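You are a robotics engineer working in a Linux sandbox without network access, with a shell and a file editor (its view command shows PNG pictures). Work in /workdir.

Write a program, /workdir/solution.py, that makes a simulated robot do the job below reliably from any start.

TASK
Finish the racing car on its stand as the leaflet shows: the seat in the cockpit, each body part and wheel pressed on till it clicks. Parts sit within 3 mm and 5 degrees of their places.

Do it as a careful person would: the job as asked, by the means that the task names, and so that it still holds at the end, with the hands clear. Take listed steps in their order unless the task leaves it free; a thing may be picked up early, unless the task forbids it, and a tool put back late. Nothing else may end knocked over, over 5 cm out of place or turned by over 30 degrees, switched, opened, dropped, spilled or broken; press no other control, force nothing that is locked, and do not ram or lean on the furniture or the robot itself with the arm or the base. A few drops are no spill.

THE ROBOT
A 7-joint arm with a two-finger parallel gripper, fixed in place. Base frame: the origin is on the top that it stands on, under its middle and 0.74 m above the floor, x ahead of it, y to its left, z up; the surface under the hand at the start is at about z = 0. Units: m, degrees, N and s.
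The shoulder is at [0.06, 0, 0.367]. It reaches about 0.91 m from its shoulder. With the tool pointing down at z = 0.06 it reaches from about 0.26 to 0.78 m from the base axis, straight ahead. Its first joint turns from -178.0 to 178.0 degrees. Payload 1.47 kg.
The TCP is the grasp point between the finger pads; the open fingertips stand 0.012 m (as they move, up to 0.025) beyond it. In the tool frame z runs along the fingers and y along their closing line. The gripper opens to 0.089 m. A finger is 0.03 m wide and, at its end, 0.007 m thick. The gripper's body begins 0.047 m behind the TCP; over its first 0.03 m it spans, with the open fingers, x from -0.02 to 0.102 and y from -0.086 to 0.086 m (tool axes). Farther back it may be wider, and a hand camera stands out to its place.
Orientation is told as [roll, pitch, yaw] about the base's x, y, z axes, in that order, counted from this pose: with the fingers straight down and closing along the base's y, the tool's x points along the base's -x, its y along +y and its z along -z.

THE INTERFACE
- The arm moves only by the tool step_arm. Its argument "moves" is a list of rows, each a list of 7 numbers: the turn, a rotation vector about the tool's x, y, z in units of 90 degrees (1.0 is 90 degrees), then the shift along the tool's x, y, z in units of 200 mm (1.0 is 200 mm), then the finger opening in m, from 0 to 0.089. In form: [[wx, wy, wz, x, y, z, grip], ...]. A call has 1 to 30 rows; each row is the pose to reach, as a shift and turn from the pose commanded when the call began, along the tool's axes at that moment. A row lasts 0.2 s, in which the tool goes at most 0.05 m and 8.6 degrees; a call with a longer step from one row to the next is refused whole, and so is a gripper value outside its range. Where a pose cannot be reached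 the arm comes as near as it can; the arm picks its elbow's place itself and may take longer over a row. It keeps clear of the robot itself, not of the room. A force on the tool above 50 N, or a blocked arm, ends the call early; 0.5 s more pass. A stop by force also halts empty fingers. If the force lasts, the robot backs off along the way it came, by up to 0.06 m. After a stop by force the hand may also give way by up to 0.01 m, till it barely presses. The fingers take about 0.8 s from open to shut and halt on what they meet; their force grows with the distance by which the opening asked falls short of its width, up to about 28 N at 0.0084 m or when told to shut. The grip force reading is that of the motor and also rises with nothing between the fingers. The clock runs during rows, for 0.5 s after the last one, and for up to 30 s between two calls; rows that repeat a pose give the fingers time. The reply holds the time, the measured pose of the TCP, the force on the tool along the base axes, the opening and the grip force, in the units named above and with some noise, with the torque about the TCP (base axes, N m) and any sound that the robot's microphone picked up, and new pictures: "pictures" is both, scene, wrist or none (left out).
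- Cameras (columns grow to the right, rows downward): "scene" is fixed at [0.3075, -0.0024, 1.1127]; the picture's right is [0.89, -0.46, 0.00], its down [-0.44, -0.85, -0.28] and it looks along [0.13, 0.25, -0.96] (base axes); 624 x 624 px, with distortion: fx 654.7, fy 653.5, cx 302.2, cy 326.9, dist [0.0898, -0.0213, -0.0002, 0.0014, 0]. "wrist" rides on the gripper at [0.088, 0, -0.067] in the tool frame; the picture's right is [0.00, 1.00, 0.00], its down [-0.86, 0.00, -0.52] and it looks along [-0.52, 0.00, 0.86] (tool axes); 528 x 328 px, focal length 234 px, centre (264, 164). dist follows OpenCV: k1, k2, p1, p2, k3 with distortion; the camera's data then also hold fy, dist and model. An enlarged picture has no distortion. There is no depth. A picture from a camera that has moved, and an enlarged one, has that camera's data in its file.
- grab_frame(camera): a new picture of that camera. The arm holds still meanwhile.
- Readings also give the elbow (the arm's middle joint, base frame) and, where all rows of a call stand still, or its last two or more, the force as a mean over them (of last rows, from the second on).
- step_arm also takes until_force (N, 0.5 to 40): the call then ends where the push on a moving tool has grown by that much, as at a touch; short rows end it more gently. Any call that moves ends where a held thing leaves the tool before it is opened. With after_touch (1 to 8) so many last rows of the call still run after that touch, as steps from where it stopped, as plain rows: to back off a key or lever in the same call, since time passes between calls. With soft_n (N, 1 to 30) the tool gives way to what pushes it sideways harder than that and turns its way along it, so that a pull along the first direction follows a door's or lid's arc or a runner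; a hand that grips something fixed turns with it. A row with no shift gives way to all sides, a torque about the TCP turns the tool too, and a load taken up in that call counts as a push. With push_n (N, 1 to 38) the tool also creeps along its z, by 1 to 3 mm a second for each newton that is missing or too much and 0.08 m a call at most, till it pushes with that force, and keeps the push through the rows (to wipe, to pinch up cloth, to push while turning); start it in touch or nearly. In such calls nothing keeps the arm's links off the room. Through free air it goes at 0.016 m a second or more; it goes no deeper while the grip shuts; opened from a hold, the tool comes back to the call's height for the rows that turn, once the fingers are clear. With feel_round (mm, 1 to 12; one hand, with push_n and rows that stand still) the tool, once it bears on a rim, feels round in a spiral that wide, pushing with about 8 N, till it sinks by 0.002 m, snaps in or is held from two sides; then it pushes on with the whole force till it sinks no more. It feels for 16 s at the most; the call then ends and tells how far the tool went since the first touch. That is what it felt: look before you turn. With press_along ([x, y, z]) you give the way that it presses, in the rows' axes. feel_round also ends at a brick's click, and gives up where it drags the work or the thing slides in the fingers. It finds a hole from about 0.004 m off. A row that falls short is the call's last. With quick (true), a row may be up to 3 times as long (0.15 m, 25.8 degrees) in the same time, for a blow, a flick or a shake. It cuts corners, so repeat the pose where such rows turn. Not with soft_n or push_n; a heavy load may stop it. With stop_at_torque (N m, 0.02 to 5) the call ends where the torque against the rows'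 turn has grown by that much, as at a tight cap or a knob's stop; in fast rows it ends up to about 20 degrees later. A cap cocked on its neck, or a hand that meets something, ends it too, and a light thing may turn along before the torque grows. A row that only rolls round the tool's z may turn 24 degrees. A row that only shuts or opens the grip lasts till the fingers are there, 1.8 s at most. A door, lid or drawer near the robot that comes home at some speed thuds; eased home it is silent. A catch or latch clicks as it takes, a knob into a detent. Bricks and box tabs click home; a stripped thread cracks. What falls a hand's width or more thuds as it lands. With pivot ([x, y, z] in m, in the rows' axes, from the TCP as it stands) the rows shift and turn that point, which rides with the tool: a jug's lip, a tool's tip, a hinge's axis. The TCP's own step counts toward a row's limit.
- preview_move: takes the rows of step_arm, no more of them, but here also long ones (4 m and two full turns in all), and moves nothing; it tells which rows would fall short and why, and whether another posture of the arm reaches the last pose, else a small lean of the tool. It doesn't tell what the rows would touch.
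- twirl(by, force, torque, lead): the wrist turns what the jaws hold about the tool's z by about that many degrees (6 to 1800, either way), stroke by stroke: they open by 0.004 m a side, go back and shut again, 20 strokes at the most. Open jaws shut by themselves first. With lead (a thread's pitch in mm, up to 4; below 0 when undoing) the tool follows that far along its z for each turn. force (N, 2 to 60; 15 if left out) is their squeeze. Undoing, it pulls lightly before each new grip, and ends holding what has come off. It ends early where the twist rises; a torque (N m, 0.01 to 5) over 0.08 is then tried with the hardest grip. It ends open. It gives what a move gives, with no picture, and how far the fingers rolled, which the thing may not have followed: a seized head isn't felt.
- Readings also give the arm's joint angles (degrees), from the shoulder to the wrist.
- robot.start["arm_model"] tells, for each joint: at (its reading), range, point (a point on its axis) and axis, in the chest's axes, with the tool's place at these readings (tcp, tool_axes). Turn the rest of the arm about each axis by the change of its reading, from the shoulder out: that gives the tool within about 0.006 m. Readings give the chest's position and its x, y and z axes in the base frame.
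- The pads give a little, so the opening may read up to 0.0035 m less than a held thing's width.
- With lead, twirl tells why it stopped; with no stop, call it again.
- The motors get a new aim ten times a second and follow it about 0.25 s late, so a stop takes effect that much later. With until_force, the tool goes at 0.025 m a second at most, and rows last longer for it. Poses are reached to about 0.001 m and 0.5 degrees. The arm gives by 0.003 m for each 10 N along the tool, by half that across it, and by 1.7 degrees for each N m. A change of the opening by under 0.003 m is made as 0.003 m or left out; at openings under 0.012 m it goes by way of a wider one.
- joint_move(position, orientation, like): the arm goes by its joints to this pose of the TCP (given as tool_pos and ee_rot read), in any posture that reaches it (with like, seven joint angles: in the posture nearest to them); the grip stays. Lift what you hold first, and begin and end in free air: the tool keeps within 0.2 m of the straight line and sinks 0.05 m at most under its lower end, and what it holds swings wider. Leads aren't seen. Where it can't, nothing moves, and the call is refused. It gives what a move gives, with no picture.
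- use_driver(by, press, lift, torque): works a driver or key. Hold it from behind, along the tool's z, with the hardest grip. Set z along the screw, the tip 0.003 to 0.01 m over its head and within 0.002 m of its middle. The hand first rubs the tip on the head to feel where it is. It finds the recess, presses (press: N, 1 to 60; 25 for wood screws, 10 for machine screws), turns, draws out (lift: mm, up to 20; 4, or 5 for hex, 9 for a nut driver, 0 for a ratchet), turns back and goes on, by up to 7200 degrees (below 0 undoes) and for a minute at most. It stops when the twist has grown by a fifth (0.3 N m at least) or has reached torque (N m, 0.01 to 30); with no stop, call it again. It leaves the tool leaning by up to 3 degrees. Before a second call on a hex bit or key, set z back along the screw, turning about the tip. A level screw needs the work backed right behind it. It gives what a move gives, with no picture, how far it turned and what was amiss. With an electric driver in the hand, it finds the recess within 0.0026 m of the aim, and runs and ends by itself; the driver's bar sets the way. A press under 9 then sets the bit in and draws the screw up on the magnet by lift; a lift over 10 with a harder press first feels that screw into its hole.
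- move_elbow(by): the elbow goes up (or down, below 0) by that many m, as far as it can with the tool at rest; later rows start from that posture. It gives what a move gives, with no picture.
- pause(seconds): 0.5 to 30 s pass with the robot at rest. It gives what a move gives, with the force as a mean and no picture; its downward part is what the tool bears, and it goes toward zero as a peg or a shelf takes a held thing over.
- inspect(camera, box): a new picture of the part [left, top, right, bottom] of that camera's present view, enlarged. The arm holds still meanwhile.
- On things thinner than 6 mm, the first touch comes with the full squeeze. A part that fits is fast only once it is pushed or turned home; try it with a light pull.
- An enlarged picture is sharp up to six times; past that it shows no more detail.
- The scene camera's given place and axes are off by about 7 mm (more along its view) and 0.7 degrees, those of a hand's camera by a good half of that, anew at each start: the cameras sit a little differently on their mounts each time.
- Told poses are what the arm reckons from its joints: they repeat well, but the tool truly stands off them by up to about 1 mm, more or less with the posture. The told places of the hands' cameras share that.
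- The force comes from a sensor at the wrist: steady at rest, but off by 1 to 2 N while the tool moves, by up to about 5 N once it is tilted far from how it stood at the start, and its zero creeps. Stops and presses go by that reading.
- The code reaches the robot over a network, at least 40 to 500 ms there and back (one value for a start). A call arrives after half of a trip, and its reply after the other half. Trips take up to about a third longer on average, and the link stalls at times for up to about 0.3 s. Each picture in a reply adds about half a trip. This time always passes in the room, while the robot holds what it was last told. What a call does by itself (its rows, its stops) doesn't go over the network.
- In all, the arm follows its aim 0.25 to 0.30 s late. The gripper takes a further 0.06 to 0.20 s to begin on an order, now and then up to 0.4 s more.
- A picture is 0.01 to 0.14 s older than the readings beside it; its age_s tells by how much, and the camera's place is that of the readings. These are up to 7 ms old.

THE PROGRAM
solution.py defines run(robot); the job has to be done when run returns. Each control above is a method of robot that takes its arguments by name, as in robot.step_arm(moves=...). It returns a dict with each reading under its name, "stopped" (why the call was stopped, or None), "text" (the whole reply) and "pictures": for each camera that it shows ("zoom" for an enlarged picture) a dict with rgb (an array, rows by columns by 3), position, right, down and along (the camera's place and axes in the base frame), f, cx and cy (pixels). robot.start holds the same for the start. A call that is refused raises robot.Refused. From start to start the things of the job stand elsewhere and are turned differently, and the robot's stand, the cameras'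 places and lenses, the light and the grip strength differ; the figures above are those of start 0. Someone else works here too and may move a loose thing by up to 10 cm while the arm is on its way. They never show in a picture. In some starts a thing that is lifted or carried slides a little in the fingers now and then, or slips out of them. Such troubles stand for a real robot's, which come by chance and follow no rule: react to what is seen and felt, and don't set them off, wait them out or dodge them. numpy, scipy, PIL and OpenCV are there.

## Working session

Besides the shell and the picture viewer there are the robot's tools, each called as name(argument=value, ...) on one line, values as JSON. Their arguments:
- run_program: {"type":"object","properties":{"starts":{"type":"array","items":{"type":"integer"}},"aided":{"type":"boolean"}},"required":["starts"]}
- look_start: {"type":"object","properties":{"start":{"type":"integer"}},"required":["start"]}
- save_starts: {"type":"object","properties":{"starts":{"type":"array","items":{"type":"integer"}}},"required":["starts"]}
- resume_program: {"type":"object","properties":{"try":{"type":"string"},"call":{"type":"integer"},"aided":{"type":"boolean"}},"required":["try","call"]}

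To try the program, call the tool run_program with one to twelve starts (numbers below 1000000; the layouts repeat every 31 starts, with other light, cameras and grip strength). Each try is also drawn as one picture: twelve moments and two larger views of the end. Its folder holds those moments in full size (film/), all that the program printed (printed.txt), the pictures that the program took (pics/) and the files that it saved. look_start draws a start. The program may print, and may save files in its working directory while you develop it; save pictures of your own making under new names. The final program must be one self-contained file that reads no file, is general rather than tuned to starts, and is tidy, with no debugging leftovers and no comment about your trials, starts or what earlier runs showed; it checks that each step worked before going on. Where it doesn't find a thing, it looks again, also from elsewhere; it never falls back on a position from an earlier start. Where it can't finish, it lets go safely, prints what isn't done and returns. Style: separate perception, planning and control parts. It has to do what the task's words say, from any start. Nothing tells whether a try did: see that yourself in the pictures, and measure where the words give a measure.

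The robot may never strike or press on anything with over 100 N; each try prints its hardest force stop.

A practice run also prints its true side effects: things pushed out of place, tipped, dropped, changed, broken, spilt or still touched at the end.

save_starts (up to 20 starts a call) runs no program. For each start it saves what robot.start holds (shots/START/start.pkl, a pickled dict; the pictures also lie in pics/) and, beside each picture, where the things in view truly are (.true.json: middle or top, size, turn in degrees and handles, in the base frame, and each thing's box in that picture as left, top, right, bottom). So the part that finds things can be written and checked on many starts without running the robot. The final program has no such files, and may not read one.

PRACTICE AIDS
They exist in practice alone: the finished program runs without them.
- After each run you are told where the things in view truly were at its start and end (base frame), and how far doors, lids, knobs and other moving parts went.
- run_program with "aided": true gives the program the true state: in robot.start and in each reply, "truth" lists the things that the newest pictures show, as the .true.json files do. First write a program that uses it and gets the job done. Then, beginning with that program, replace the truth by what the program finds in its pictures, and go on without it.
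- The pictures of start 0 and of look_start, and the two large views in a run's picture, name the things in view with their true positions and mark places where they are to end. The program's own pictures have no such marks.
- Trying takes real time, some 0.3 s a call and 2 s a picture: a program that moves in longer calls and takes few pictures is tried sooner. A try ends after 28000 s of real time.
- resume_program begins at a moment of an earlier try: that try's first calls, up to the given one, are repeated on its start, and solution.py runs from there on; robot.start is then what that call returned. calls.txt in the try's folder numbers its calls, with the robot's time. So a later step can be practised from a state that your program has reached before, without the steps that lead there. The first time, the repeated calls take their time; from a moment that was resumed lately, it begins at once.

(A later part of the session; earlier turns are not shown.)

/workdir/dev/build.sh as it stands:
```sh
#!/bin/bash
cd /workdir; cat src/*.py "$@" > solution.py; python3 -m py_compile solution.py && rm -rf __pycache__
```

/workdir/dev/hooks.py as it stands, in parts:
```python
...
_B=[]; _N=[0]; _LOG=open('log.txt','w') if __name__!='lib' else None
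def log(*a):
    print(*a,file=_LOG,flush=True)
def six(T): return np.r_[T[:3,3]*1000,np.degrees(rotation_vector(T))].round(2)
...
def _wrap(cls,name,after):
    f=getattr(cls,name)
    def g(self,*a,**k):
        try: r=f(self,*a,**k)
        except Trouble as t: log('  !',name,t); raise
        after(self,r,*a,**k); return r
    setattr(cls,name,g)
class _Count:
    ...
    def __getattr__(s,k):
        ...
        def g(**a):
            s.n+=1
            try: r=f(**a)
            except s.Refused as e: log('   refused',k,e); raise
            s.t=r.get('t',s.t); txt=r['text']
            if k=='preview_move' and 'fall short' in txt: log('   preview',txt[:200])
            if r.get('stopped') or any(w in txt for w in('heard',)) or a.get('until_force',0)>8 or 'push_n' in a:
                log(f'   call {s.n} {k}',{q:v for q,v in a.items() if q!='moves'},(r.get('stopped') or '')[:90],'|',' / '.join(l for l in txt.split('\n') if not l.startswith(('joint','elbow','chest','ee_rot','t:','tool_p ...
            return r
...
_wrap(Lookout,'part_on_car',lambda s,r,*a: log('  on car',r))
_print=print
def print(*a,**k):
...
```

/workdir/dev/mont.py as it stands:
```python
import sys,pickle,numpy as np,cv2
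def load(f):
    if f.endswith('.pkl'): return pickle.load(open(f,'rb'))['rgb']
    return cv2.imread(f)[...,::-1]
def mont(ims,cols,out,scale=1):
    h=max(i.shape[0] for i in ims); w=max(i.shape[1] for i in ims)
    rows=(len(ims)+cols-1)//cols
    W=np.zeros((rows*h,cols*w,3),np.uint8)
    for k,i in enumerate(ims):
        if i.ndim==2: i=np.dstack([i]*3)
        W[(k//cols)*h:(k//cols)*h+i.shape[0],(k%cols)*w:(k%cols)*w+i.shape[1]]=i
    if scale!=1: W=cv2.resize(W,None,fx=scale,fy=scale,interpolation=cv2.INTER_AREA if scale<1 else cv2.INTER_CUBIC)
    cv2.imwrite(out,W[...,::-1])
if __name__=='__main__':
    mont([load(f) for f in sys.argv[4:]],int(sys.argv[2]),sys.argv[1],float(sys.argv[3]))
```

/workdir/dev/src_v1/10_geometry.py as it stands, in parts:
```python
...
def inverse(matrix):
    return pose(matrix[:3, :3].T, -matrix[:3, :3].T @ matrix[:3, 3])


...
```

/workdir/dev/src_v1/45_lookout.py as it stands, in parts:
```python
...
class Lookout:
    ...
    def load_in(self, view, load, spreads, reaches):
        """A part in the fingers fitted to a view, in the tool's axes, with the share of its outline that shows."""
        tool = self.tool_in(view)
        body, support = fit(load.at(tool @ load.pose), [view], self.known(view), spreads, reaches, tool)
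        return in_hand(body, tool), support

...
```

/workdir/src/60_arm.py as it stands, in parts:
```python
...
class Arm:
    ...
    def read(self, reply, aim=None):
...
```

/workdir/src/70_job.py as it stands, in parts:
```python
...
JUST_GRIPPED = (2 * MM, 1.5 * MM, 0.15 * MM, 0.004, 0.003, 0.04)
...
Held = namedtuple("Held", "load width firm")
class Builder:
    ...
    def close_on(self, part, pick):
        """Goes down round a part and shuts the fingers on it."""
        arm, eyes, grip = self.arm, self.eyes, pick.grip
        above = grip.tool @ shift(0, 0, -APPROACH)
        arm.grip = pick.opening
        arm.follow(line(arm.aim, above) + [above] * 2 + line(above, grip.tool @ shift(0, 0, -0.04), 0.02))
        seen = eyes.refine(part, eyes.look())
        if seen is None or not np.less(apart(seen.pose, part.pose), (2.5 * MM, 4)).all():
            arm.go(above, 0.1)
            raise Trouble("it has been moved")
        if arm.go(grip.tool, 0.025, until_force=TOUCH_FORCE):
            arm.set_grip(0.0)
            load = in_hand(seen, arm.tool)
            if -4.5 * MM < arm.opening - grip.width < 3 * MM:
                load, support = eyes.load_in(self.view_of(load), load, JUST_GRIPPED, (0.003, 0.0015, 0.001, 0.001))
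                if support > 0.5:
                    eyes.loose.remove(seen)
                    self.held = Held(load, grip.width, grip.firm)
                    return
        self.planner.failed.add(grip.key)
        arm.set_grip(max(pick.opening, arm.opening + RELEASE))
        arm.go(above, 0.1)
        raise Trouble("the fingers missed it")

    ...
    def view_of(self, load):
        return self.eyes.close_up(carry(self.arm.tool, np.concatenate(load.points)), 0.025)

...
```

View /workdir/runs/016_start14/film.png

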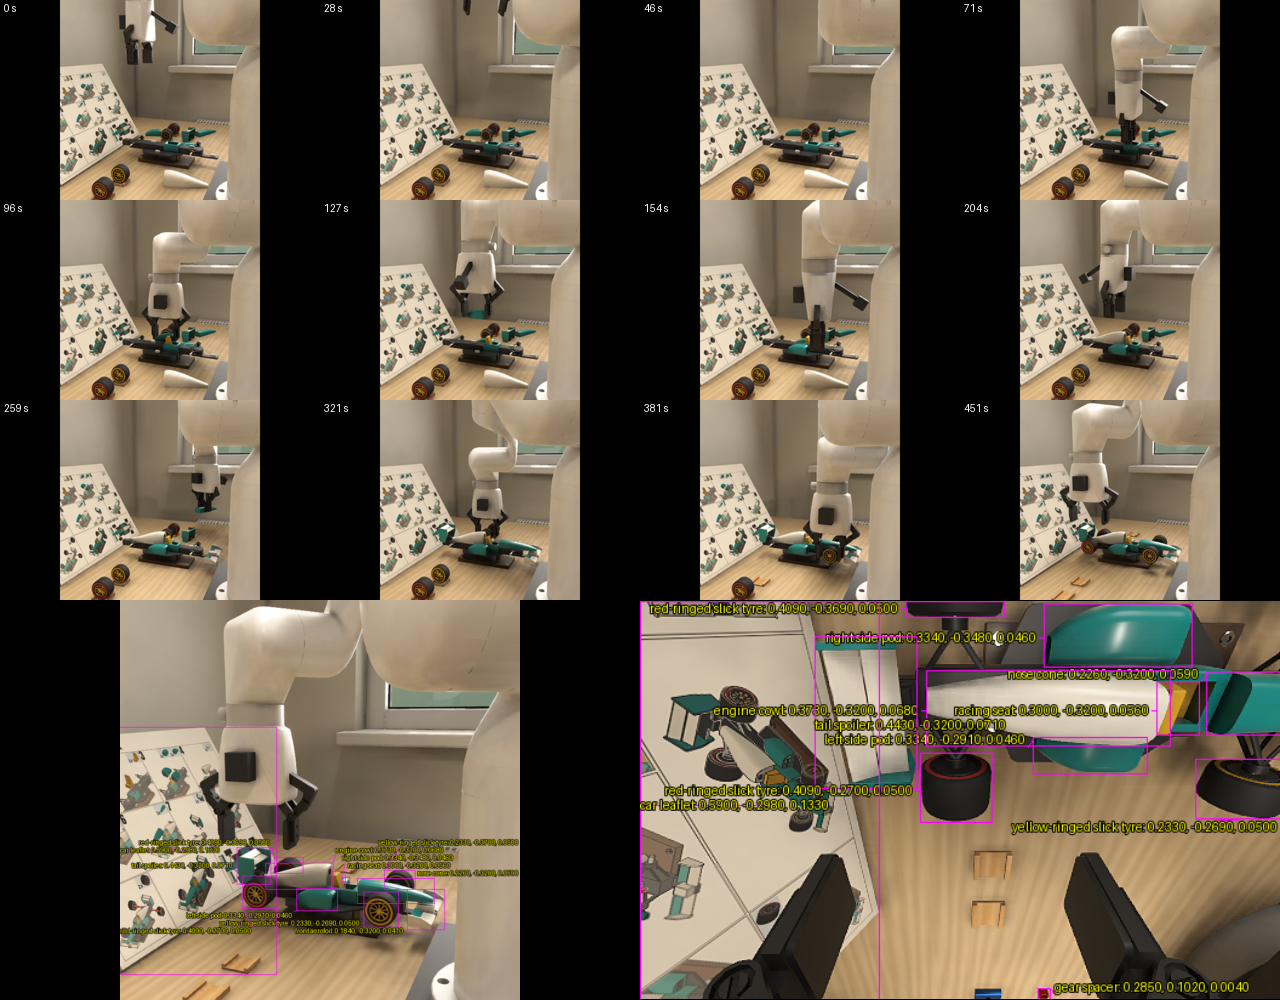

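```bash
cd /workdir && for d in 016_start1 016_start5 016_start14; do echo "#### $d"; grep -B7 -A3 "! take\|! travel\|>> .*: " runs/$d/log.txt | cut -c1-250; done
```

```text
#### 016_start1
== nose cone True call 194 t 317.6
  pick ((0, -1, 12, 0, 0), 0.0705, [0.0, 0.0, 0.0], np.True_)
  travel -> [ 16.68   0.69   0.12 184.55  -0.9  -11.97] j [23.0, 50.0, -8.0, 81.0, 8.0, 36.0, 1.0] call 197
   fit#56 refine spoiler sup 0.89 moved [ 0.84 -0.1  -0.13 -0.01  0.02 -0.01]
  pick ((0, -1, 12, 0, 0), 0.0705, [0.0, 0.0, 0.0], np.True_)
   fit#57 refine spoiler sup 0.80 moved [-0.09 -0.58 -0.27 -0.01  0.03 -0.02]
   fit#58 load_in spoiler sup 0.13 moved [-0.3  -0.11 -0.    0.   -0.   -0.  ]
>> tail spoiler: the fingers missed it
  pick ((0, -1, 24, 0, 0), 0.0705, [0.0, 0.0, 0.0], np.True_)
  travel -> [ 16.73   0.68   0.11 184.64  -1.9  -23.92] j [24.0, 45.0, -8.0, 99.0, 11.0, 12.0, -2.0] call 209
   fit#59 refine spoiler sup 0.89 moved [ 0.37  0.46  0.1  -0.01  0.01 -0.03]
  pick ((0, -1, 12, 0, 0), 0.0705, [0.0, 0.0, 0.0], np.True_)
  travel -> [ 16.64   0.69   0.12 184.57  -0.92 -11.96] j [23.0, 51.0, -9.0, 80.0, 9.0, 38.0, 0.0] call 213
   fit#60 refine spoiler sup 0.88 moved [ 0.07 -0.06 -0.07 -0.01  0.03 -0.05]
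  pick ((0, -1, 12, 0, 0), 0.0705, [0.0, 0.0, 0.0], np.True_)
   fit#61 refine spoiler sup 0.89 moved [-0.07 -0.24  0.12 -0.01  0.04 -0.04]
   fit#62 load_in spoiler sup 0.00 moved [-0.02 -0.05 -0.    0.   -0.   -0.02]
>> tail spoiler: the fingers missed it
  pick ((0, -1, 24, 0, 0), 0.0705, [0.0, 0.0, 0.0], np.True_)
  travel -> [ 16.75   0.68   0.11 184.77  -1.97 -23.92] j [24.0, 45.0, -7.0, 99.0, 9.0, 12.0, -1.0] call 225
   fit#63 refine spoiler sup 0.89 moved [-0.   -0.09  0.04 -0.01  0.01 -0.39]
#### 016_start5
   rec#11 [0.542, -0.074, 0.015] ('nose', [0.5361, -0.0734, 0.0001], -135.1, np.float64(1.0))
  pick ((0, 1, 0, 0, 0), 0.0338, [0.0, 0.0, 0.0], True)
  travel -> [  4.1    0.41   0.13 266.3   -0.     0.01] j [21.0, 11.0, -16.0, 142.0, 6.0, 28.0, 82.0] call 39
   fit#12 refine seat sup 0.98 moved [-0.41 -0.1  -0.07 -0.    0.01  0.41]
  pick ((0, 1, 0, 0, 0), 0.0338, [0.0, 0.0, 0.0], True)
   fit#13 refine seat sup 0.86 moved [ 0.   -0.31 -0.09  0.    0.01  0.37]
   fit#14 load_in seat sup 0.00 moved [0. 0. 0. 0. 0. 0.]
>> seat: the fingers missed it
  pick ((0, -1, 0, 0, 0), 0.0338, [0.0, 0.0, 0.0], True)
  travel -> [ 4.05  0.41  0.13 85.47 -0.    0.03] j [9.0, 10.0, -5.0, 142.0, 2.0, 28.0, -96.0] call 52
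   fit#15 refine seat sup 0.93 moved [ 0.36  0.39 -0.08 -0.01  0.01 -1.77]
--
== right side pod True call 103 t 169.7
  pick ((0, 1, 0, 0, 0), 0.0708, [0.0, 0.0, 0.0], np.True_)
  travel -> [ 50.39   0.36   0.11 204.92   0.02  -0.01] j [36.0, 8.0, 14.0, 152.0, -6.0, 20.0, 29.0] call 107
   fit#29 refine left pod sup 0.94 moved [ 0.72 -0.4  -0.15  0.01  0.01  0.06]
  pick ((0, 1, 0, 0, 0), 0.0708, [0.0, 0.0, 0.0], np.True_)
   fit#30 refine left pod sup 1.00 moved [ 0.08 -0.08 -0.12  0.01  0.    0.04]
   fit#31 load_in left pod sup 0.00 moved [-0.  0. -0.  0.  0.  0.]
>> left side pod: the fingers missed it
  pick ((0, -1, 0, 0, 0), 0.0708, [0.0, 0.0, 0.0], np.True_)
  travel -> [50.23  0.36  0.11 24.66  0.05 -0.02] j [42.0, 8.0, 8.0, 152.0, -3.0, 20.0, -154.0] call 120
   fit#32 refine left pod sup 0.99 moved [-1.24 -0.69  0.04 -0.    0.01 -0.85]
--
== right rear wheel True call 341 t 566.0
  pick ((0, 1, 0, -18, 0), 0.0558, [0.0, 0.0, 0.0], True)
  travel -> [ 77.87   0.31   0.12 258.03  -3.73  17.61] j [76.0, 8.0, 3.0, 145.0, -5.0, 45.0, 83.0] call 345
   fit#92 refine rear wheel sup 0.94 moved [ 0.99 -1.12  0.14 -0.   -0.03 -0.08]
  pick ((0, 1, 0, -18, 0), 0.0558, [0.0, 0.0, 0.0], True)
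   fit#93 refine rear wheel sup 0.91 moved [ 0.33  0.15  0.51  0.   -0.01  0.  ]
   fit#94 load_in rear wheel sup 0.00 moved [0. 0. 0. 0. 0. 0.]
>> left rear wheel: the fingers missed it
  pick ((0, -1, 0, 18, 0), 0.0558, [0.0, 0.0, 0.0], np.True_)
  travel -> [77.59  0.31  0.12 77.82 -3.8  17.59] j [74.0, 8.0, 5.0, 145.0, -6.0, 44.0, -96.0] call 358
   fit#95 refine rear wheel sup 0.76 moved [-0.62  0.23  0.01 -0.   -0.01 -0.13]
#### 016_start14
   call 241 step_arm {'until_force': 25.0} stopped in row 14: the force on the tool changed by as much as was asked; the commanded po | force: [1.1, -3.5, -3.9] / gripper_width: 0.0416 / heard: snap
>> right front wheel pressed to [0.   0.42 0.35] True
   fit#0 part_on_car car sup 0.84 moved [-0.5  -0.16  0.02  0.05 -0.1   0.13]
   fit#72 part_on_car front wheel sup 0.95 moved [-0.14 -0.08  0.24  0.04  0.11 -0.21]
  on car (np.float64(0.0002911805806612749), 0.25864110275804025)
== right front wheel True call 245 t 345.8
  pick ((0, 1, 0, 0, 0), 0.0558, [0.0, 0.0, 0.0], np.True_)
  ! travel stopped on the way
>> left front wheel: stopped on the way
  pick ((0, 1, 0, 0, 0), 0.0558, [0.0, 0.0, 0.0], np.True_)
  travel -> [-25.66   0.35   0.12 244.22  -0.     0.  ] j [-40.0, 4.0, 14.0, 154.0, -2.0, 22.0, 66.0] call 251
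   fit#73 refine front wheel sup 0.81 moved [-0.93 -0.19 -0.6   0.08 -0.   -0.11]
```

```bash
cd /workdir/runs && python3 ../dev/mont.py ../v/a.png 3 1.0 016_start1/o058.jpg 016_start1/o062.jpg 016_start5/o014.jpg 016_start5/o031.jpg 016_start5/o094.jpg 016_start5/o093.jpg; sed -n 244,252p 016_start14/calls.txt; sed -n 198,207p 016_start1/calls.txt
```

```text
244 345.8 s step_arm
245 345.8 s inspect
246 347.5 s step_arm
247 347.6 s preview_move
248 349.9 s step_arm
249 351.1 s step_arm
250 351.2 s preview_move
251 352.4 s step_arm
252 352.5 s grab_frame
198 323.4 s grab_frame
199 323.7 s preview_move
200 326.3 s step_arm
201 326.4 s grab_frame
202 328.6 s step_arm
203 330.6 s step_arm
204 330.6 s inspect
205 331.8 s step_arm
206 333.4 s step_arm
207 334.5 s step_arm
```

View /workdir/v/a.png

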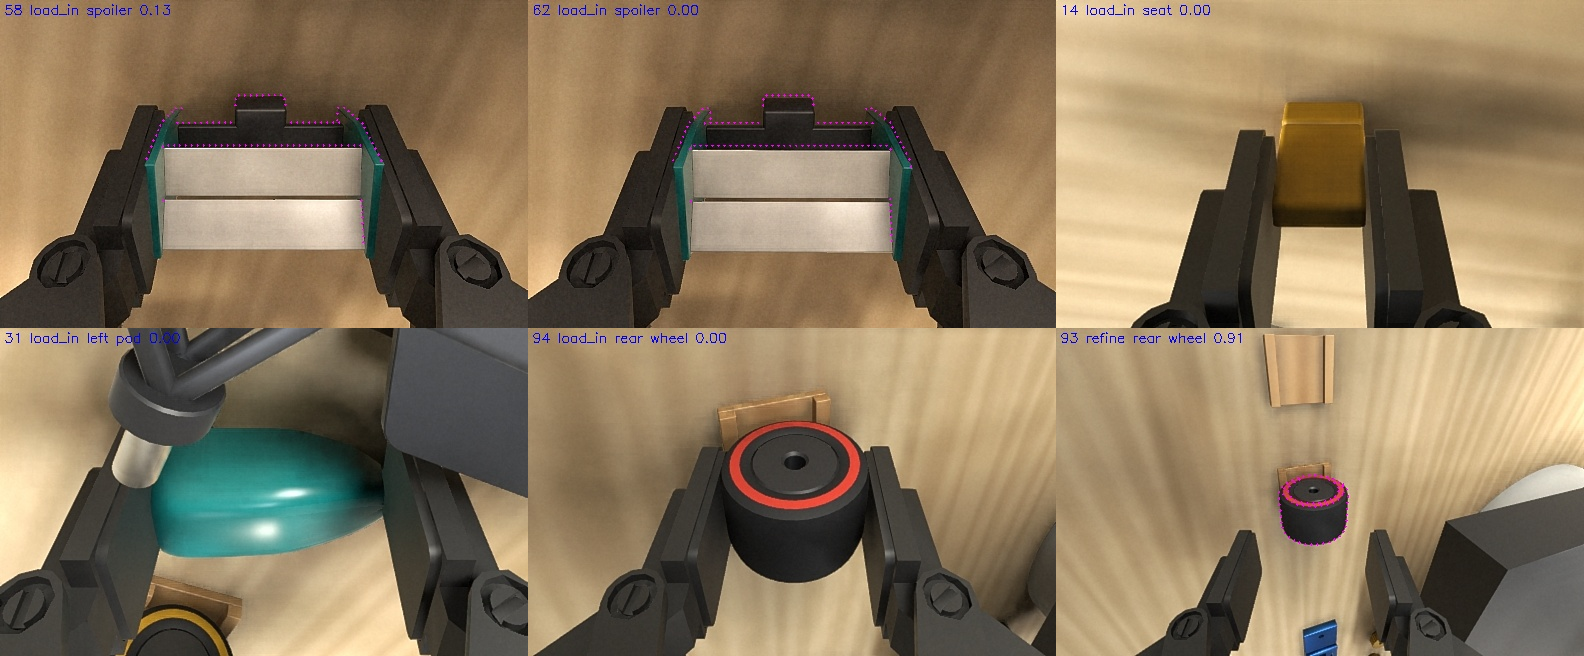

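```bash
cd /workdir && python3 - <<'E'
p='src/70_job.py'; s=open(p).read()
s=s.replace('''                load, support = eyes.load_in(self.view_of(load), load, JUST_GRIPPED, (0.003, 0.0015, 0.001, 0.001))
                if support > 0.5:
                    eyes.loose.remove(seen)
                    self.held = Held(load, grip.width, grip.firm)
                    return
''','''                eyes.loose.remove(seen)
                load, support = eyes.load_in(self.view_of(load), load, JUST_GRIPPED, (0.003, 0.0015, 0.001, 0.001))
                if support > 0.5:
                    self.held = Held(load, grip.width, grip.firm)
                    return
                eyes.loose.append(seen)
''')
open(p,'w').write(s)
p='dev/hooks.py'; s=open(p).read()
s=s.replace("s.t=r.get('t',s.t); txt=r['text']","s.t=r.get('t',s.t); txt=s.txt=r['text']")
s=s.replace("_print=print","_wrap(Arm,'follow',lambda s,r,poses,**k: r or s.stopped or log('  ~ follow short',six(inverse(poses[-1])@s.tool),_B[0].txt.replace('\\n',' / ')))\n_print=print")
s=s.replace("(r.get('stopped') or '')[:90]","(r.get('stopped') or '').replace('the force on the tool changed by as much as was asked','FORCE').split('; the commanded')[0]")
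open(p,'w').write(s)
E
dev/build.sh dev/hooks.py
```

```text
(no output)
```

run_program(starts=[0,2,4,6,7,8,9,10])

```text
start 0: the program ran to its end; ended at 539 s after 373 calls; force stops 0; side effects: none; picture: runs/017_start0/film.png
truly, at the start (base frame, m): racing seat middle [0.282, 0.227, 0.018], turned 159.0 degrees; front aerofoil middle [0.491, 0.178, 0.008], turned 61.0 degrees; nose cone middle [0.704, 0.427, 0.009], turned 97.0 degrees; left side pod middle [0.39, 0.102, 0.012], turned 136.0 degrees; right side pod middle [0.493, 0.023, 0.012], turned -93.0 degrees; engine cowl middle [0.056, 0.424, 0.018], turned 122.0 degrees; tail spoiler middle [0.609, 0.129, 0.021], turned -121.0 degrees; yellow-ringed slick tyre middle [0.206, 0.325, 0.024], turned 0.0 degrees; red-ringed slick tyre middle [0.13, 0.325, 0.024], turned 0.0 degrees; yellow-ringed slick tyre middle [0.534, 0.325, 0.024], turned 0.0 degrees; red-ringed slick tyre middle [0.61, 0.325, 0.024], turned 0.0 degrees; car leaflet middle [0.419, 0.538, 0.133], turned -1.0 degrees
truly, at the end (base frame, m): racing seat middle [0.37, 0.25, 0.056], turned 0.0 degrees; front aerofoil middle [0.37, 0.133, 0.041], turned 0.0 degrees; nose cone middle [0.37, 0.175, 0.059], turned 0.0 degrees; left side pod middle [0.342, 0.283, 0.046], turned 0.0 degrees; right side pod middle [0.399, 0.283, 0.046], turned 0.0 degrees; engine cowl middle [0.37, 0.322, 0.068], turned 0.0 degrees; tail spoiler middle [0.37, 0.392, 0.071], turned 0.0 degrees; yellow-ringed slick tyre middle [0.32, 0.183, 0.05], turned 90.0 degrees; red-ringed slick tyre middle [0.321, 0.359, 0.05], turned 90.0 degrees; yellow-ringed slick tyre middle [0.421, 0.183, 0.05], turned -90.0 degrees;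 red-ringed slick tyre middle [0.42, 0.359, 0.05], turned 90.0 degrees; car leaflet middle [0.419, 0.538, 0.133], turned -1.0 degrees
right side pod: it has been moved
engine cowl: it has been moved

start 2: the program ran to its end; ended at 1117 s after 864 calls; force stops 0; side effects: rc front on the floor; picture: runs/017_start2/film.png
truly, at the start (base frame, m): racing seat middle [0.19, 0.248, 0.018], turned -37.0 degrees; front aerofoil middle [0.468, 0.084, 0.008], turned -136.0 degrees; nose cone middle [0.5, 0.296, 0.009], turned -62.0 degrees; left side pod middle [0.015, 0.461, 0.012], turned 134.0 degrees; right side pod middle [0.347, 0.178, 0.012], turned -66.0 degrees; engine cowl middle [0.462, 0.2, 0.018], turned 85.0 degrees; tail spoiler middle [0.69, 0.33, 0.021], turned 78.0 degrees; yellow-ringed slick tyre middle [0.156, 0.375, 0.024], turned 0.0 degrees; red-ringed slick tyre middle [0.08, 0.375, 0.024], turned 0.0 degrees; yellow-ringed slick tyre middle [0.484, 0.375, 0.024], turned 0.0 degrees; red-ringed slick tyre middle [0.56, 0.375, 0.024], turned 0.0 degrees; car leaflet middle [0.325, 0.563, 0.133], turned 0.0 degrees
truly, at the end (base frame, m): racing seat middle [0.32, 0.3, 0.056], turned -1.0 degrees; front aerofoil middle [0.32, 0.183, 0.041], turned 0.0 degrees; nose cone middle [0.32, 0.225, 0.059], turned 0.0 degrees; left side pod middle [0.292, 0.333, 0.046], turned 0.0 degrees; right side pod middle [0.349, 0.333, 0.046], turned 0.0 degrees; engine cowl middle [0.32, 0.372, 0.068], turned 0.0 degrees; tail spoiler middle [0.32, 0.442, 0.071], turned 0.0 degrees; yellow-ringed slick tyre middle [0.371, 0.233, 0.05], turned 90.0 degrees; red-ringed slick tyre middle [0.08, 0.375, 0.024], turned 0.0 degrees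; red-ringed slick tyre middle [0.56, 0.375, 0.024], turned 0.0 degrees
front aerofoil: it didn't come up freely
right front wheel: it didn't come up freely
left front wheel: it is nowhere to be seen
left front wheel: it is nowhere to be seen
left front wheel: it is nowhere to be seen
left front wheel: it is nowhere to be seen
left front wheel: it is nowhere to be seen
left front wheel: it is nowhere to be seen

start 4: the program ran to its end; ended at 578 s after 319 calls; force stops 0; side effects: none; picture: runs/017_start4/film.png
truly, at the start (base frame, m): racing seat middle [0.75, 0.161, 0.018], turned -43.0 degrees; front aerofoil middle [0.324, 0.205, 0.008], turned 60.0 degrees; nose cone middle [0.654, -0.007, 0.009], turned 24.0 degrees; left side pod middle [0.421, 0.171, 0.012], turned 125.0 degrees; right side pod middle [0.56, 0.147, 0.012], turned 89.0 degrees; engine cowl middle [0.498, 0.38, 0.018], turned 152.0 degrees; tail spoiler middle [0.659, 0.303, 0.021], turned 148.0 degrees; yellow-ringed slick tyre middle [0.256, 0.375, 0.024], turned 0.0 degrees; red-ringed slick tyre middle [0.18, 0.375, 0.024], turned 0.0 degrees; yellow-ringed slick tyre middle [0.584, 0.375, 0.024], turned 0.0 degrees; red-ringed slick tyre middle [0.66, 0.375, 0.024], turned 0.0 degrees
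truly, at the end (base frame, m): racing seat middle [0.42, 0.3, 0.056], turned 0.0 degrees; front aerofoil middle [0.42, 0.183, 0.041], turned 0.0 degrees; nose cone middle [0.42, 0.225, 0.059], turned 0.0 degrees; left side pod middle [0.391, 0.333, 0.046], turned 0.0 degrees; right side pod middle [0.448, 0.333, 0.046], turned 0.0 degrees; engine cowl middle [0.42, 0.373, 0.068], turned 0.0 degrees; tail spoiler middle [0.42, 0.443, 0.071], turned 0.0 degrees; yellow-ringed slick tyre middle [0.584, 0.375, 0.024], turned 0.0 degrees; red-ringed slick tyre middle [0.66, 0.375, 0.024], turned 0.0 degrees; car leaflet middle [0.327, 0.575, 0.133], turned 1.0 degrees
tail spoiler: it has been moved
right front wheel: stopped on the way
right front wheel: it has been moved
right front wheel: it has been moved
right front wheel: it has been moved
right front wheel: it has been moved
right front wheel: it has been moved

start 6: the program ran to its end; ended at 112 s after 94 calls; force stops 0; side effects: none; picture: runs/017_start6/film.png
truly, at the start (base frame, m): racing seat middle [0.708, 0.329, 0.018], turned 36.0 degrees; front aerofoil middle [0.323, 0.038, 0.008], turned -57.0 degrees; nose cone middle [0.749, 0.204, 0.009], turned 27.0 degrees; left side pod middle [0.256, 0.208, 0.012], turned -88.0 degrees; right side pod middle [0.615, 0.292, 0.012], turned -171.0 degrees; engine cowl middle [0.417, 0.149, 0.018], turned -81.0 degrees; tail spoiler middle [0.518, 0.266, 0.021], turned -62.0 degrees; yellow-ringed slick tyre middle [0.206, 0.375, 0.024], turned 0.0 degrees; red-ringed slick tyre middle [0.13, 0.375, 0.024], turned 0.0 degrees; yellow-ringed slick tyre middle [0.534, 0.375, 0.024], turned 0.0 degrees; red-ringed slick tyre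 middle [0.61, 0.375, 0.024], turned 0.0 degrees; car leaflet middle [0.364, 0.554, 0.133], turned -3.0 degrees
truly, at the end (base frame, m): racing seat middle [0.708, 0.329, 0.018], turned 36.0 degrees; front aerofoil middle [0.323, 0.038, 0.008], turned -57.0 degrees; nose cone middle [0.749, 0.204, 0.009], turned 27.0 degrees; left side pod middle [0.256, 0.208, 0.012], turned -88.0 degrees; right side pod middle [0.615, 0.292, 0.012], turned -171.0 degrees; engine cowl middle [0.417, 0.149, 0.018], turned -81.0 degrees; tail spoiler middle [0.518, 0.266, 0.021], turned -62.0 degrees; yellow-ringed slick tyre middle [0.206, 0.375, 0.024], turned 0.0 degrees; red-ringed slick tyre middle [0.13, 0.375, 0.024], turned 0.0 degrees; yellow-ringed slick tyre middle [0.534, 0.375, 0.024], turned 0.0 degrees; red-ringed slick tyre middle [0.61, 0.375, 0.024], turned 0.0 degrees; car leaflet middle [0.364, 0.554, 0.133], turned -3.0 degrees
seat: it has been moved
seat: it has been moved
seat: it has been moved
seat: it has been moved
seat: it has been moved
seat: it has been moved

start 7: the program ran to its end; ended at 502 s after 318 calls; force stops 0; side effects: none; picture: runs/017_start7/film.png
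truly, at the start (base frame, m): racing seat middle [0.696, 0.265, 0.018], turned 64.0 degrees; front aerofoil middle [0.239, 0.229, 0.008], turned 144.0 degrees; nose cone middle [0.497, 0.203, 0.009], turned 118.0 degrees; left side pod middle [0.305, 0.046, 0.012], turned -142.0 degrees; right side pod middle [0.71, 0.084, 0.012], turned 50.0 degrees; engine cowl middle [0.065, 0.332, 0.018], turned -26.0 degrees; tail spoiler middle [0.466, 0.297, 0.021], turned -97.0 degrees; yellow-ringed slick tyre middle [0.206, 0.325, 0.024], turned 0.0 degrees; red-ringed slick tyre middle [0.13, 0.325, 0.024], turned 0.0 degrees; yellow-ringed slick tyre middle [0.534, 0.325, 0.024], turned 0.0 degrees; red-ringed slick tyre middle [0.61, 0.325, 0.024], turned 0.0 degrees; car leaflet middle [0.348, 0.513, 0.133], turned 1.0 degrees
truly, at the end (base frame, m): racing seat middle [0.37, 0.25, 0.056], turned 0.0 degrees; front aerofoil middle [0.37, 0.133, 0.041], turned 0.0 degrees; nose cone middle [0.37, 0.175, 0.059], turned 0.0 degrees; left side pod middle [0.342, 0.283, 0.046], turned 0.0 degrees; right side pod middle [0.399, 0.283, 0.046], turned 0.0 degrees; engine cowl middle [0.37, 0.322, 0.068], turned 0.0 degrees; tail spoiler middle [0.37, 0.392, 0.071], turned 0.0 degrees; yellow-ringed slick tyre middle [0.32, 0.183, 0.05], turned -90.0 degrees; red-ringed slick tyre middle [0.321, 0.359, 0.05], turned -90.0 degrees; yellow-ringed slick tyre middle [0.421, 0.183, 0.05], turned -90.0 degrees; red-ringed slick tyre middle [0.42, 0.359, 0.05], turned -90.0 degrees; car leaflet middle [0.348, 0.513, 0.133], turned 1.0 degrees
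right rear wheel: stopped on the way

start 8: the program ran to its end; ended at 627 s after 365 calls; force stops 0; side effects: none; picture: runs/017_start8/film.png
truly, at the start (base frame, m): racing seat middle [0.528, 0.284, 0.018], turned 75.0 degrees; front aerofoil middle [0.462, 0.13, 0.008], turned 57.0 degrees; nose cone middle [0.527, 0.44, 0.009], turned 101.0 degrees; left side pod middle [0.203, 0.156, 0.012], turned 139.0 degrees; right side pod middle [0.447, 0.336, 0.012], turned 113.0 degrees; engine cowl middle [0.309, 0.027, 0.018], turned -64.0 degrees; tail spoiler middle [0.569, 0.068, 0.021], turned 30.0 degrees; yellow-ringed slick tyre middle [0.206, 0.375, 0.024], turned 0.0 degrees; red-ringed slick tyre middle [0.13, 0.375, 0.024], turned 0.0 degrees; yellow-ringed slick tyre middle [0.534, 0.375, 0.024], turned 0.0 degrees; red-ringed slick tyre middle [0.61, 0.375, 0.024], turned 0.0 degrees; car leaflet middle [0.38, 0.586, 0.133], turned 0.0 degrees
truly, at the end (base frame, m): racing seat middle [0.37, 0.3, 0.056], turned 0.0 degrees; front aerofoil middle [0.37, 0.183, 0.041], turned 0.0 degrees; nose cone middle [0.37, 0.225, 0.059], turned 0.0 degrees; left side pod middle [0.342, 0.333, 0.046], turned 0.0 degrees; right side pod middle [0.399, 0.333, 0.046], turned 0.0 degrees; engine cowl middle [0.37, 0.372, 0.068], turned 1.0 degrees; tail spoiler middle [0.37, 0.442, 0.071], turned 0.0 degrees; yellow-ringed slick tyre middle [0.32, 0.233, 0.05], turned 90.0 degrees; red-ringed slick tyre middle [0.321, 0.409, 0.05], turned 90.0 degrees; yellow-ringed slick tyre middle [0.421, 0.233, 0.05], turned 90.0 degrees; red-ringed slick tyre middle [0.42, 0.409, 0.05], turned 90.0 degrees; car leaflet middle [0.38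, 0.586, 0.133], turned 0.0 degrees; gear spacer middle [-0.052, 0.285, 0.004], turned 0.0 degrees
seat: it has been moved
seat: it has been moved
tail spoiler: it has been moved
tail spoiler: stopped on the way

start 9: the program ran to its end; ended at 547 s after 345 calls; force stops 0; side effects: none; picture: runs/017_start9/film.png
truly, at the start (base frame, m): racing seat middle [0.762, 0.185, 0.018], turned -89.0 degrees; front aerofoil middle [0.283, 0.231, 0.008], turned -20.0 degrees; nose cone middle [0.515, 0.368, 0.009], turned 31.0 degrees; left side pod middle [0.303, 0.351, 0.012], turned 177.0 degrees; right side pod middle [0.634, 0.173, 0.012], turned 143.0 degrees; engine cowl middle [0.511, 0.209, 0.018], turned 65.0 degrees; tail spoiler middle [0.695, 0.269, 0.021], turned -99.0 degrees; yellow-ringed slick tyre middle [0.256, 0.375, 0.024], turned 0.0 degrees; red-ringed slick tyre middle [0.18, 0.375, 0.024], turned 0.0 degrees; yellow-ringed slick tyre middle [0.584, 0.375, 0.024], turned 0.0 degrees; red-ringed slick tyre middle [0.66, 0.375, 0.024], turned 0.0 degrees; car leaflet middle [0.417, 0.553, 0.133], turned 4.0 degrees
truly, at the end (base frame, m): racing seat middle [0.42, 0.3, 0.056], turned 0.0 degrees; nose cone middle [0.42, 0.225, 0.059], turned 0.0 degrees; left side pod middle [0.392, 0.333, 0.046], turned 0.0 degrees; right side pod middle [0.449, 0.333, 0.046], turned 0.0 degrees; engine cowl middle [0.42, 0.372, 0.068], turned 0.0 degrees; tail spoiler middle [0.42, 0.442, 0.071], turned 0.0 degrees; yellow-ringed slick tyre middle [0.37, 0.233, 0.05], turned 90.0 degrees; red-ringed slick tyre middle [0.371, 0.409, 0.05], turned 90.0 degrees; red-ringed slick tyre middle [0.47, 0.409, 0.05], turned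 -90.0 degrees; car leaflet middle [0.417, 0.553, 0.133], turned 4.0 degrees; gear spacer middle [-0.002, 0.285, 0.004], turned 0.0 degrees
left side pod: stopped on the way

start 10: the program ran to its end; ended at 598 s after 349 calls; force stops 0; side effects: none; picture: runs/017_start10/film.png
truly, at the start (base frame, m): racing seat middle [0.59, 0.011, 0.018], turned -26.0 degrees; front aerofoil middle [0.29, 0.142, 0.008], turned 92.0 degrees; nose cone middle [0.463, 0.088, 0.009], turned -79.0 degrees; left side pod middle [0.214, 0.11, 0.012], turned -29.0 degrees; right side pod middle [0.657, 0.415, 0.012], turned 76.0 degrees; engine cowl middle [0.507, 0.22, 0.018], turned -123.0 degrees; tail spoiler middle [0.605, 0.209, 0.021], turned 71.0 degrees; yellow-ringed slick tyre middle [0.206, 0.325, 0.024], turned 0.0 degrees; red-ringed slick tyre middle [0.13, 0.325, 0.024], turned 0.0 degrees; yellow-ringed slick tyre middle [0.534, 0.325, 0.024], turned 0.0 degrees; red-ringed slick tyre middle [0.61, 0.325, 0.024], turned 0.0 degrees; car leaflet middle [0.361, 0.507, 0.133], turned 1.0 degrees
truly, at the end (base frame, m): racing seat middle [0.37, 0.25, 0.056], turned 0.0 degrees; front aerofoil middle [0.37, 0.133, 0.041], turned 0.0 degrees; nose cone middle [0.37, 0.175, 0.059], turned 0.0 degrees; left side pod middle [0.342, 0.283, 0.046], turned 0.0 degrees; right side pod middle [0.399, 0.283, 0.046], turned 0.0 degrees; engine cowl middle [0.37, 0.322, 0.068], turned 0.0 degrees; tail spoiler middle [0.37, 0.392, 0.071], turned 0.0 degrees; yellow-ringed slick tyre middle [0.32, 0.183, 0.05], turned 90.0 degrees; red-ringed slick tyre middle [0.321, 0.359, 0.05], turned 90.0 degrees; yellow-ringed slick tyre middle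 [0.421, 0.183, 0.05], turned 90.0 degrees; red-ringed slick tyre middle [0.42, 0.359, 0.05], turned 90.0 degrees; car leaflet middle [0.361, 0.507, 0.133], turned 1.0 degrees; gear spacer middle [-0.052, 0.235, 0.004], turned 0.0 degrees
```

```bash
cd /workdir; grep -h "follow short" runs/017_*/log.txt | cut -c1-700; echo; grep -B4 -A14 "come up freely" runs/017_start2/log.txt | cut -c1-260; grep -A40 "== right front wheel" runs/017_start2/log.txt | cut -c1-260 | head -24
```

```text
  ~ follow short [ 0.38 -4.7  -1.04 -0.64 -0.1   0.07] t: 433.2 / tool_pos: [0.4502, 0.2031, 0.4211] / ee_rot: [0.6, 26.9, -153.2] / force: [0.4, 0.1, 0.1] / moment: [-0.01, 0.07, 0.02] / gripper_width: 0.0888 / finger_force: 0.1 / joint angles: [17.6, -27.6, 9.0, 137.3, 5.4, 43.2, -3.2] / elbow: [-0.0279, -0.019, 0.651] / joints allow a turn about the tool's z of: [210.0, -220.0] / chest position: [-0.0001, -0.0, 0.367] / chest axes: [[1.0, 0.0, 0.0], [0.0, 1.0, 0.0], [0.0, 0.0, 1.0]]
  ~ follow short [ 1.33 -0.62 -4.52 -0.2   0.3  -0.03] t: 487.5 / tool_pos: [0.5891, 0.3763, 0.1277] / ee_rot: [0.2, 0.3, -179.9] / force: [1.2, -0.4, 0.1] / moment: [0.07, 0.16, -0.01] / gripper_width: 0.0696 / finger_force: 0.0 / joint angles: [34.6, 48.5, 1.3, 79.2, -1.7, 52.2, 36.4] / elbow: [0.2689, 0.145, 0.5221] / joints allow a turn about the tool's z of: [160.0, -230.0] / chest position: [0.0, -0.0, 0.367] / chest axes: [[1.0, -0.0001, 0.0001], [0.0001, 1.0, 0.0], [-0.0001, 0.0, 1.0]]
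  ~ follow short [-6.1   0.36 11.95  0.1  -0.3  -0.  ] t: 353.4 / tool_pos: [0.3708, 0.392, 0.1267] / ee_rot: [0.0, 12.5, -89.6] / force: [-0.2, 0.2, 0.0] / moment: [-0.01, 0.0, -0.02] / gripper_width: 0.0628 / finger_force: 0.1 / joint angles: [42.7, 21.3, 7.7, 130.2, 16.0, 19.8, -55.3] / elbow: [0.169, 0.1101, 0.6208] / joints allow a turn about the tool's z of: [260.0, -180.0] / chest position: [0.0001, -0.0003, 0.367] / chest axes: [[1.0, 0.0, 0.0], [0.0, 1.0, 0.0], [0.0, 0.0, 1.0]]
  ~ follow short [ 0.36  1.43 -5.9   0.5   0.5   0.2 ] t: 433.1 / tool_pos: [0.615, 0.3232, 0.1291] / ee_rot: [-0.5, 0.5, 179.8] / force: [-0.1, 0.0, 0.1] / moment: [-0.02, 0.01, 0.03] / gripper_width: 0.0694 / finger_force: 0.1 / joint angles: [37.6, 46.9, -9.9, 82.6, 9.6, 50.6, 25.0] / elbow: [0.263, 0.1448, 0.5289] / joints allow a turn about the tool's z of: [170.0, -230.0] / chest position: [0.0001, -0.0003, 0.367] / chest axes: [[1.0, 0.0, 0.0], [0.0, 1.0, 0.0], [0.0, 0.0, 1.0]]
  ~ follow short [-2.41 -2.78  1.81 -0.11 -0.05 -0.57] t: 420.0 / tool_pos: [0.368, 0.4391, 0.1439] / ee_rot: [0.2, -0.3, -89.3] / force: [-0.1, 0.5, 0.5] / moment: [-0.06, 0.0, 0.01] / gripper_width: 0.0567 / finger_force: 28.0 / joint angles: [53.1, 27.3, 2.0, 112.6, -2.0, 40.2, -34.3] / elbow: [0.167, 0.1458, 0.6031] / joints allow a turn about the tool's z of: [250.0, -180.0] / chest position: [0.0, 0.0, 0.3669] / chest axes: [[1.0, 0.0001, 0.0], [-0.0001, 1.0, 0.0], [0.0, 0.0, 1.0]]
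  ~ follow short [-4.25  0.28 14.79 -0.1  -0.6  -0.  ] t: 444.6 / tool_pos: [0.3712, 0.442, 0.1275] / ee_rot: [0.2, -0.4, -90.1] / force: [0.5, 0.1, 0.6] / moment: [-0.02, 0.08, 0.02] / gripper_width: 0.0629 / finger_force: 0.0 / joint angles: [53.5, 30.0, 1.5, 111.5, -1.8, 38.8, -33.7] / elbow: [0.173, 0.155, 0.595] / joints allow a turn about the tool's z of: [250.0, -180.0] / chest position: [0.0, 0.0, 0.3669] / chest axes: [[1.0, 0.0, 0.0], [0.0, 1.0, 0.0], [0.0, 0.0, 1.0]]

  pick ((0, 1, 0, 0, 0), 0.0369, [0.0, 0.0, 0.0], np.True_)
   fit#44 refine aerofoil sup 0.92 moved [ 0.01 -0.09 -0.17  0.03 -0.05 -0.  ]
   fit#45 load_in aerofoil sup 0.95 moved [ 0.03 -0.85 -0.03  0.03  0.02 -0.14]
   call 169 step_arm {} stopped in row 3: the held thing left the tool | force: [-0.5, 0.0, 0.2] / gripper_width: 0.0
>> front aerofoil: it didn't come up freely
  travel -> [ 11.6    0.44   0.42 180.    -0.   -27.  ] j [20.0, -28.0, -7.0, 138.0, -6.0, 43.0, 5.0] call 173
   rec#46 [0.471, 0.087, 0.015] ('aerofoil', [0.4693, 0.0869, -0.0], -88.8, np.float64(1.0))
  pick ((0, -1, 0, 0, 0), 0.0369, [0.0, 0.0, 0.0], np.True_)
  travel -> [ 11.95   0.42   0.11 280.76  -0.    -0.  ] j [9.0, 15.0, 3.0, 140.0, -2.0, 26.0, 102.0] call 178
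   fit#47 refine aerofoil sup 0.84 moved [-0.32  0.13 -0.12 -0.03 -0.01 -0.07]
  pick ((0, -1, 0, 0, 0), 0.0369, [0.0, 0.0, 0.0], np.True_)
   fit#48 refine aerofoil sup 0.84 moved [-0.04 -0.28 -0.15 -0.04 -0.01  0.04]
   fit#49 load_in aerofoil sup 0.76 moved [ 0.49 -0.12  0.01  0.03  0.   -0.28]
  travel -> [ 35.56   0.32   0.12 215.52   0.1    0.05] j [22.0, -1.0, 14.0, 160.0, 1.0, 21.0, 35.0] call 189
   fit#50 load_in aerofoil sup 0.97 moved [ 0.01  0.06 -0.02 -0.06  0.02 -0.16]
   fit#51 load_in aerofoil sup 0.96 moved [ 0.    0.07 -0.01 -0.06  0.05 -0.17]
   fit#52 car_seen_in car sup 0.87 moved [-0.32 -0.04 -0.23 -0.05 -0.01 -0.06]
   call 194 step_arm {'until_force': 6.0} stopped in row 11: FORCE | force: [-0.1, 0.0, 0.9] / gripper_width: 0.0227
>> front aerofoil 0 touch at [-0.05 -0.37  0.29]
--
  pick ((0, -1, 0, 0, 0), 0.0558, [0.0, 0.0, 0.0], np.True_)
   fit#69 refine front wheel sup 0.90 moved [ 0.63  0.1   0.76 -0.   -0.14  0.1 ]
   fit#70 load_in front wheel sup 0.96 moved [ 0.14 -0.4  -0.11  0.    0.22 -0.48]
   call 263 step_arm {} stopped in row 3: the held thing left the tool | force: [0.2, -0.3, 0.3] / gripper_width: 0.0227
>> right front wheel: it didn't come up freely
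  pick ((0, -1, 0, 0, 0), 0.0558, [0.0, 0.0, 0.0], np.True_)
   call 265 step_arm {}  | force: [0.1, -0.1, 0.1] / mean force: [-0.07, 0.01, 0.11] / gripper_width: 0.0694 / heard: thud, thud, thud
  travel -> [76.14  0.39  0.12 76.02  0.   -0.  ] j [78.0, 9.0, -2.0, 146.0, 1.0, 25.0, -105.0] call 269
   fit#71 refine front wheel sup 0.76 moved [-0.51 -0.14  0.6   0.    0.05 -0.21]
   rec#72 [0.124, 0.536, 0.015] None
  pick ((0, -1, 0, 0, 0), 0.0558, [0.0, 0.0, 0.0], np.True_)
   fit#73 refine front wheel sup 0.90 moved [0.24 0.23 0.31 0.   0.12 0.1 ]
   fit#74 load_in front wheel sup 0.99 moved [ 0.06 -0.09 -0.09  0.    0.21  0.08]
  travel -> [ 34.89   0.41   0.11 214.84   0.44   0.63] j [34.0, 14.0, 0.0, 141.0, 1.0, 25.0, 34.0] call 283
   fit#75 load_in front wheel sup 0.92 moved [ 0.07 -0.03 -0.07  0.    0.19  0.06]
   fit#76 load_in front wheel sup 0.91 moved [ 0.06 -0.02 -0.11  0.    0.18  0.03]
   fit#77 car_seen_in car sup 0.96 moved [-0.39 -0.2  -0.5   0.08 -0.01  0.03]
   call 288 step_arm {'until_force': 6.0} stopped in row 18: FORCE | force: [1.3, -0.9, -0.4] / gripper_width: 0.0416
>> right front wheel 0 touch at [ 1.59 -0.23  0.5 ]
== right front wheel True call 293 t 448.7
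  travel -> [ 75.64   0.44   0.42 180.    -0.   -27.  ] j [62.0, -28.0, 12.0, 137.0, 10.0, 44.0, -8.0] call 296
  travel -> [ 49.76   0.44   0.42 180.    -0.   -27.  ] j [47.0, -27.0, 2.0, 137.0, 2.0, 43.0, -2.0] call 299
  travel -> [ 84.76   0.44   0.42 180.     0.   -27.  ] j [68.0, -28.0, 15.0, 137.0, 11.0, 44.0, -8.0] call 302
  travel -> [ 14.76   0.44   0.42 180.     0.   -27.  ] j [26.0, -28.0, -10.0, 138.0, -8.0, 43.0, 6.0] call 306
  travel -> [114.76   0.44   0.42 180.    -0.   -27.  ] j [120.0, -27.0, -4.0, 138.0, -4.0, 43.0, 3.0] call 309
   rec#79 [0.117, 0.519, 0.015] None
   rec#80 [-0.14, 0.214, 0.015] None
  travel -> [-15.24   0.44   0.42 180.     0.   -27.  ] j [-15.0, -27.0, -0.0, 138.0, -0.0, 43.0, 0.0] call 317
  travel -> [ 47.1    0.35   0.31 124.59   0.     0.  ] j [31.0, -23.0, 15.0, 141.0, 6.0, 61.0, -61.0] call 320
  travel -> [ 17.95   0.35   0.31 235.43   0.     0.  ] j [17.0, -22.0, 1.0, 141.0, 1.0, 61.0, 55.0] call 324
   rec#81 [-0.144, 0.356, 0.015] None
   rec#82 [0.108, -0.001, 0.015] None
  travel -> [ 63.25   0.47   0.31 120.99   0.     0.  ] j [47.0, 0.0, 16.0, 119.0, -0.0, 61.0, -59.0] call 330
  travel -> [ 41.28   0.47   0.31 239.02   0.     0.  ] j [34.0, 0.0, 7.0, 119.0, 0.0, 60.0, 59.0] call 333
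   rec#83 [-0.141, 0.362, 0.015] None
   rec#84 [-0.146, 0.284, 0.015] None
   rec#85 [0.106, 0.008, 0.015] None
  travel -> [110.43   0.3    0.31 134.17   0.     0.  ] j [104.0, -34.0, 6.0, 149.0, 3.0, 64.0, -49.0] call 340
   rec#86 [0.116, 0.524, 0.015] None
   rec#87 [-0.11, 0.362, 0.015] None
   rec#88 [0.747, 0.256, 0.015] None
  travel -> [ 62.13   0.3    0.31 225.87   0.     0.  ] j [57.0, -34.0, 5.0, 149.0, 3.0, 64.0, 43.0] call 346
   rec#89 [-0.091, 0.285, 0.015] None
```

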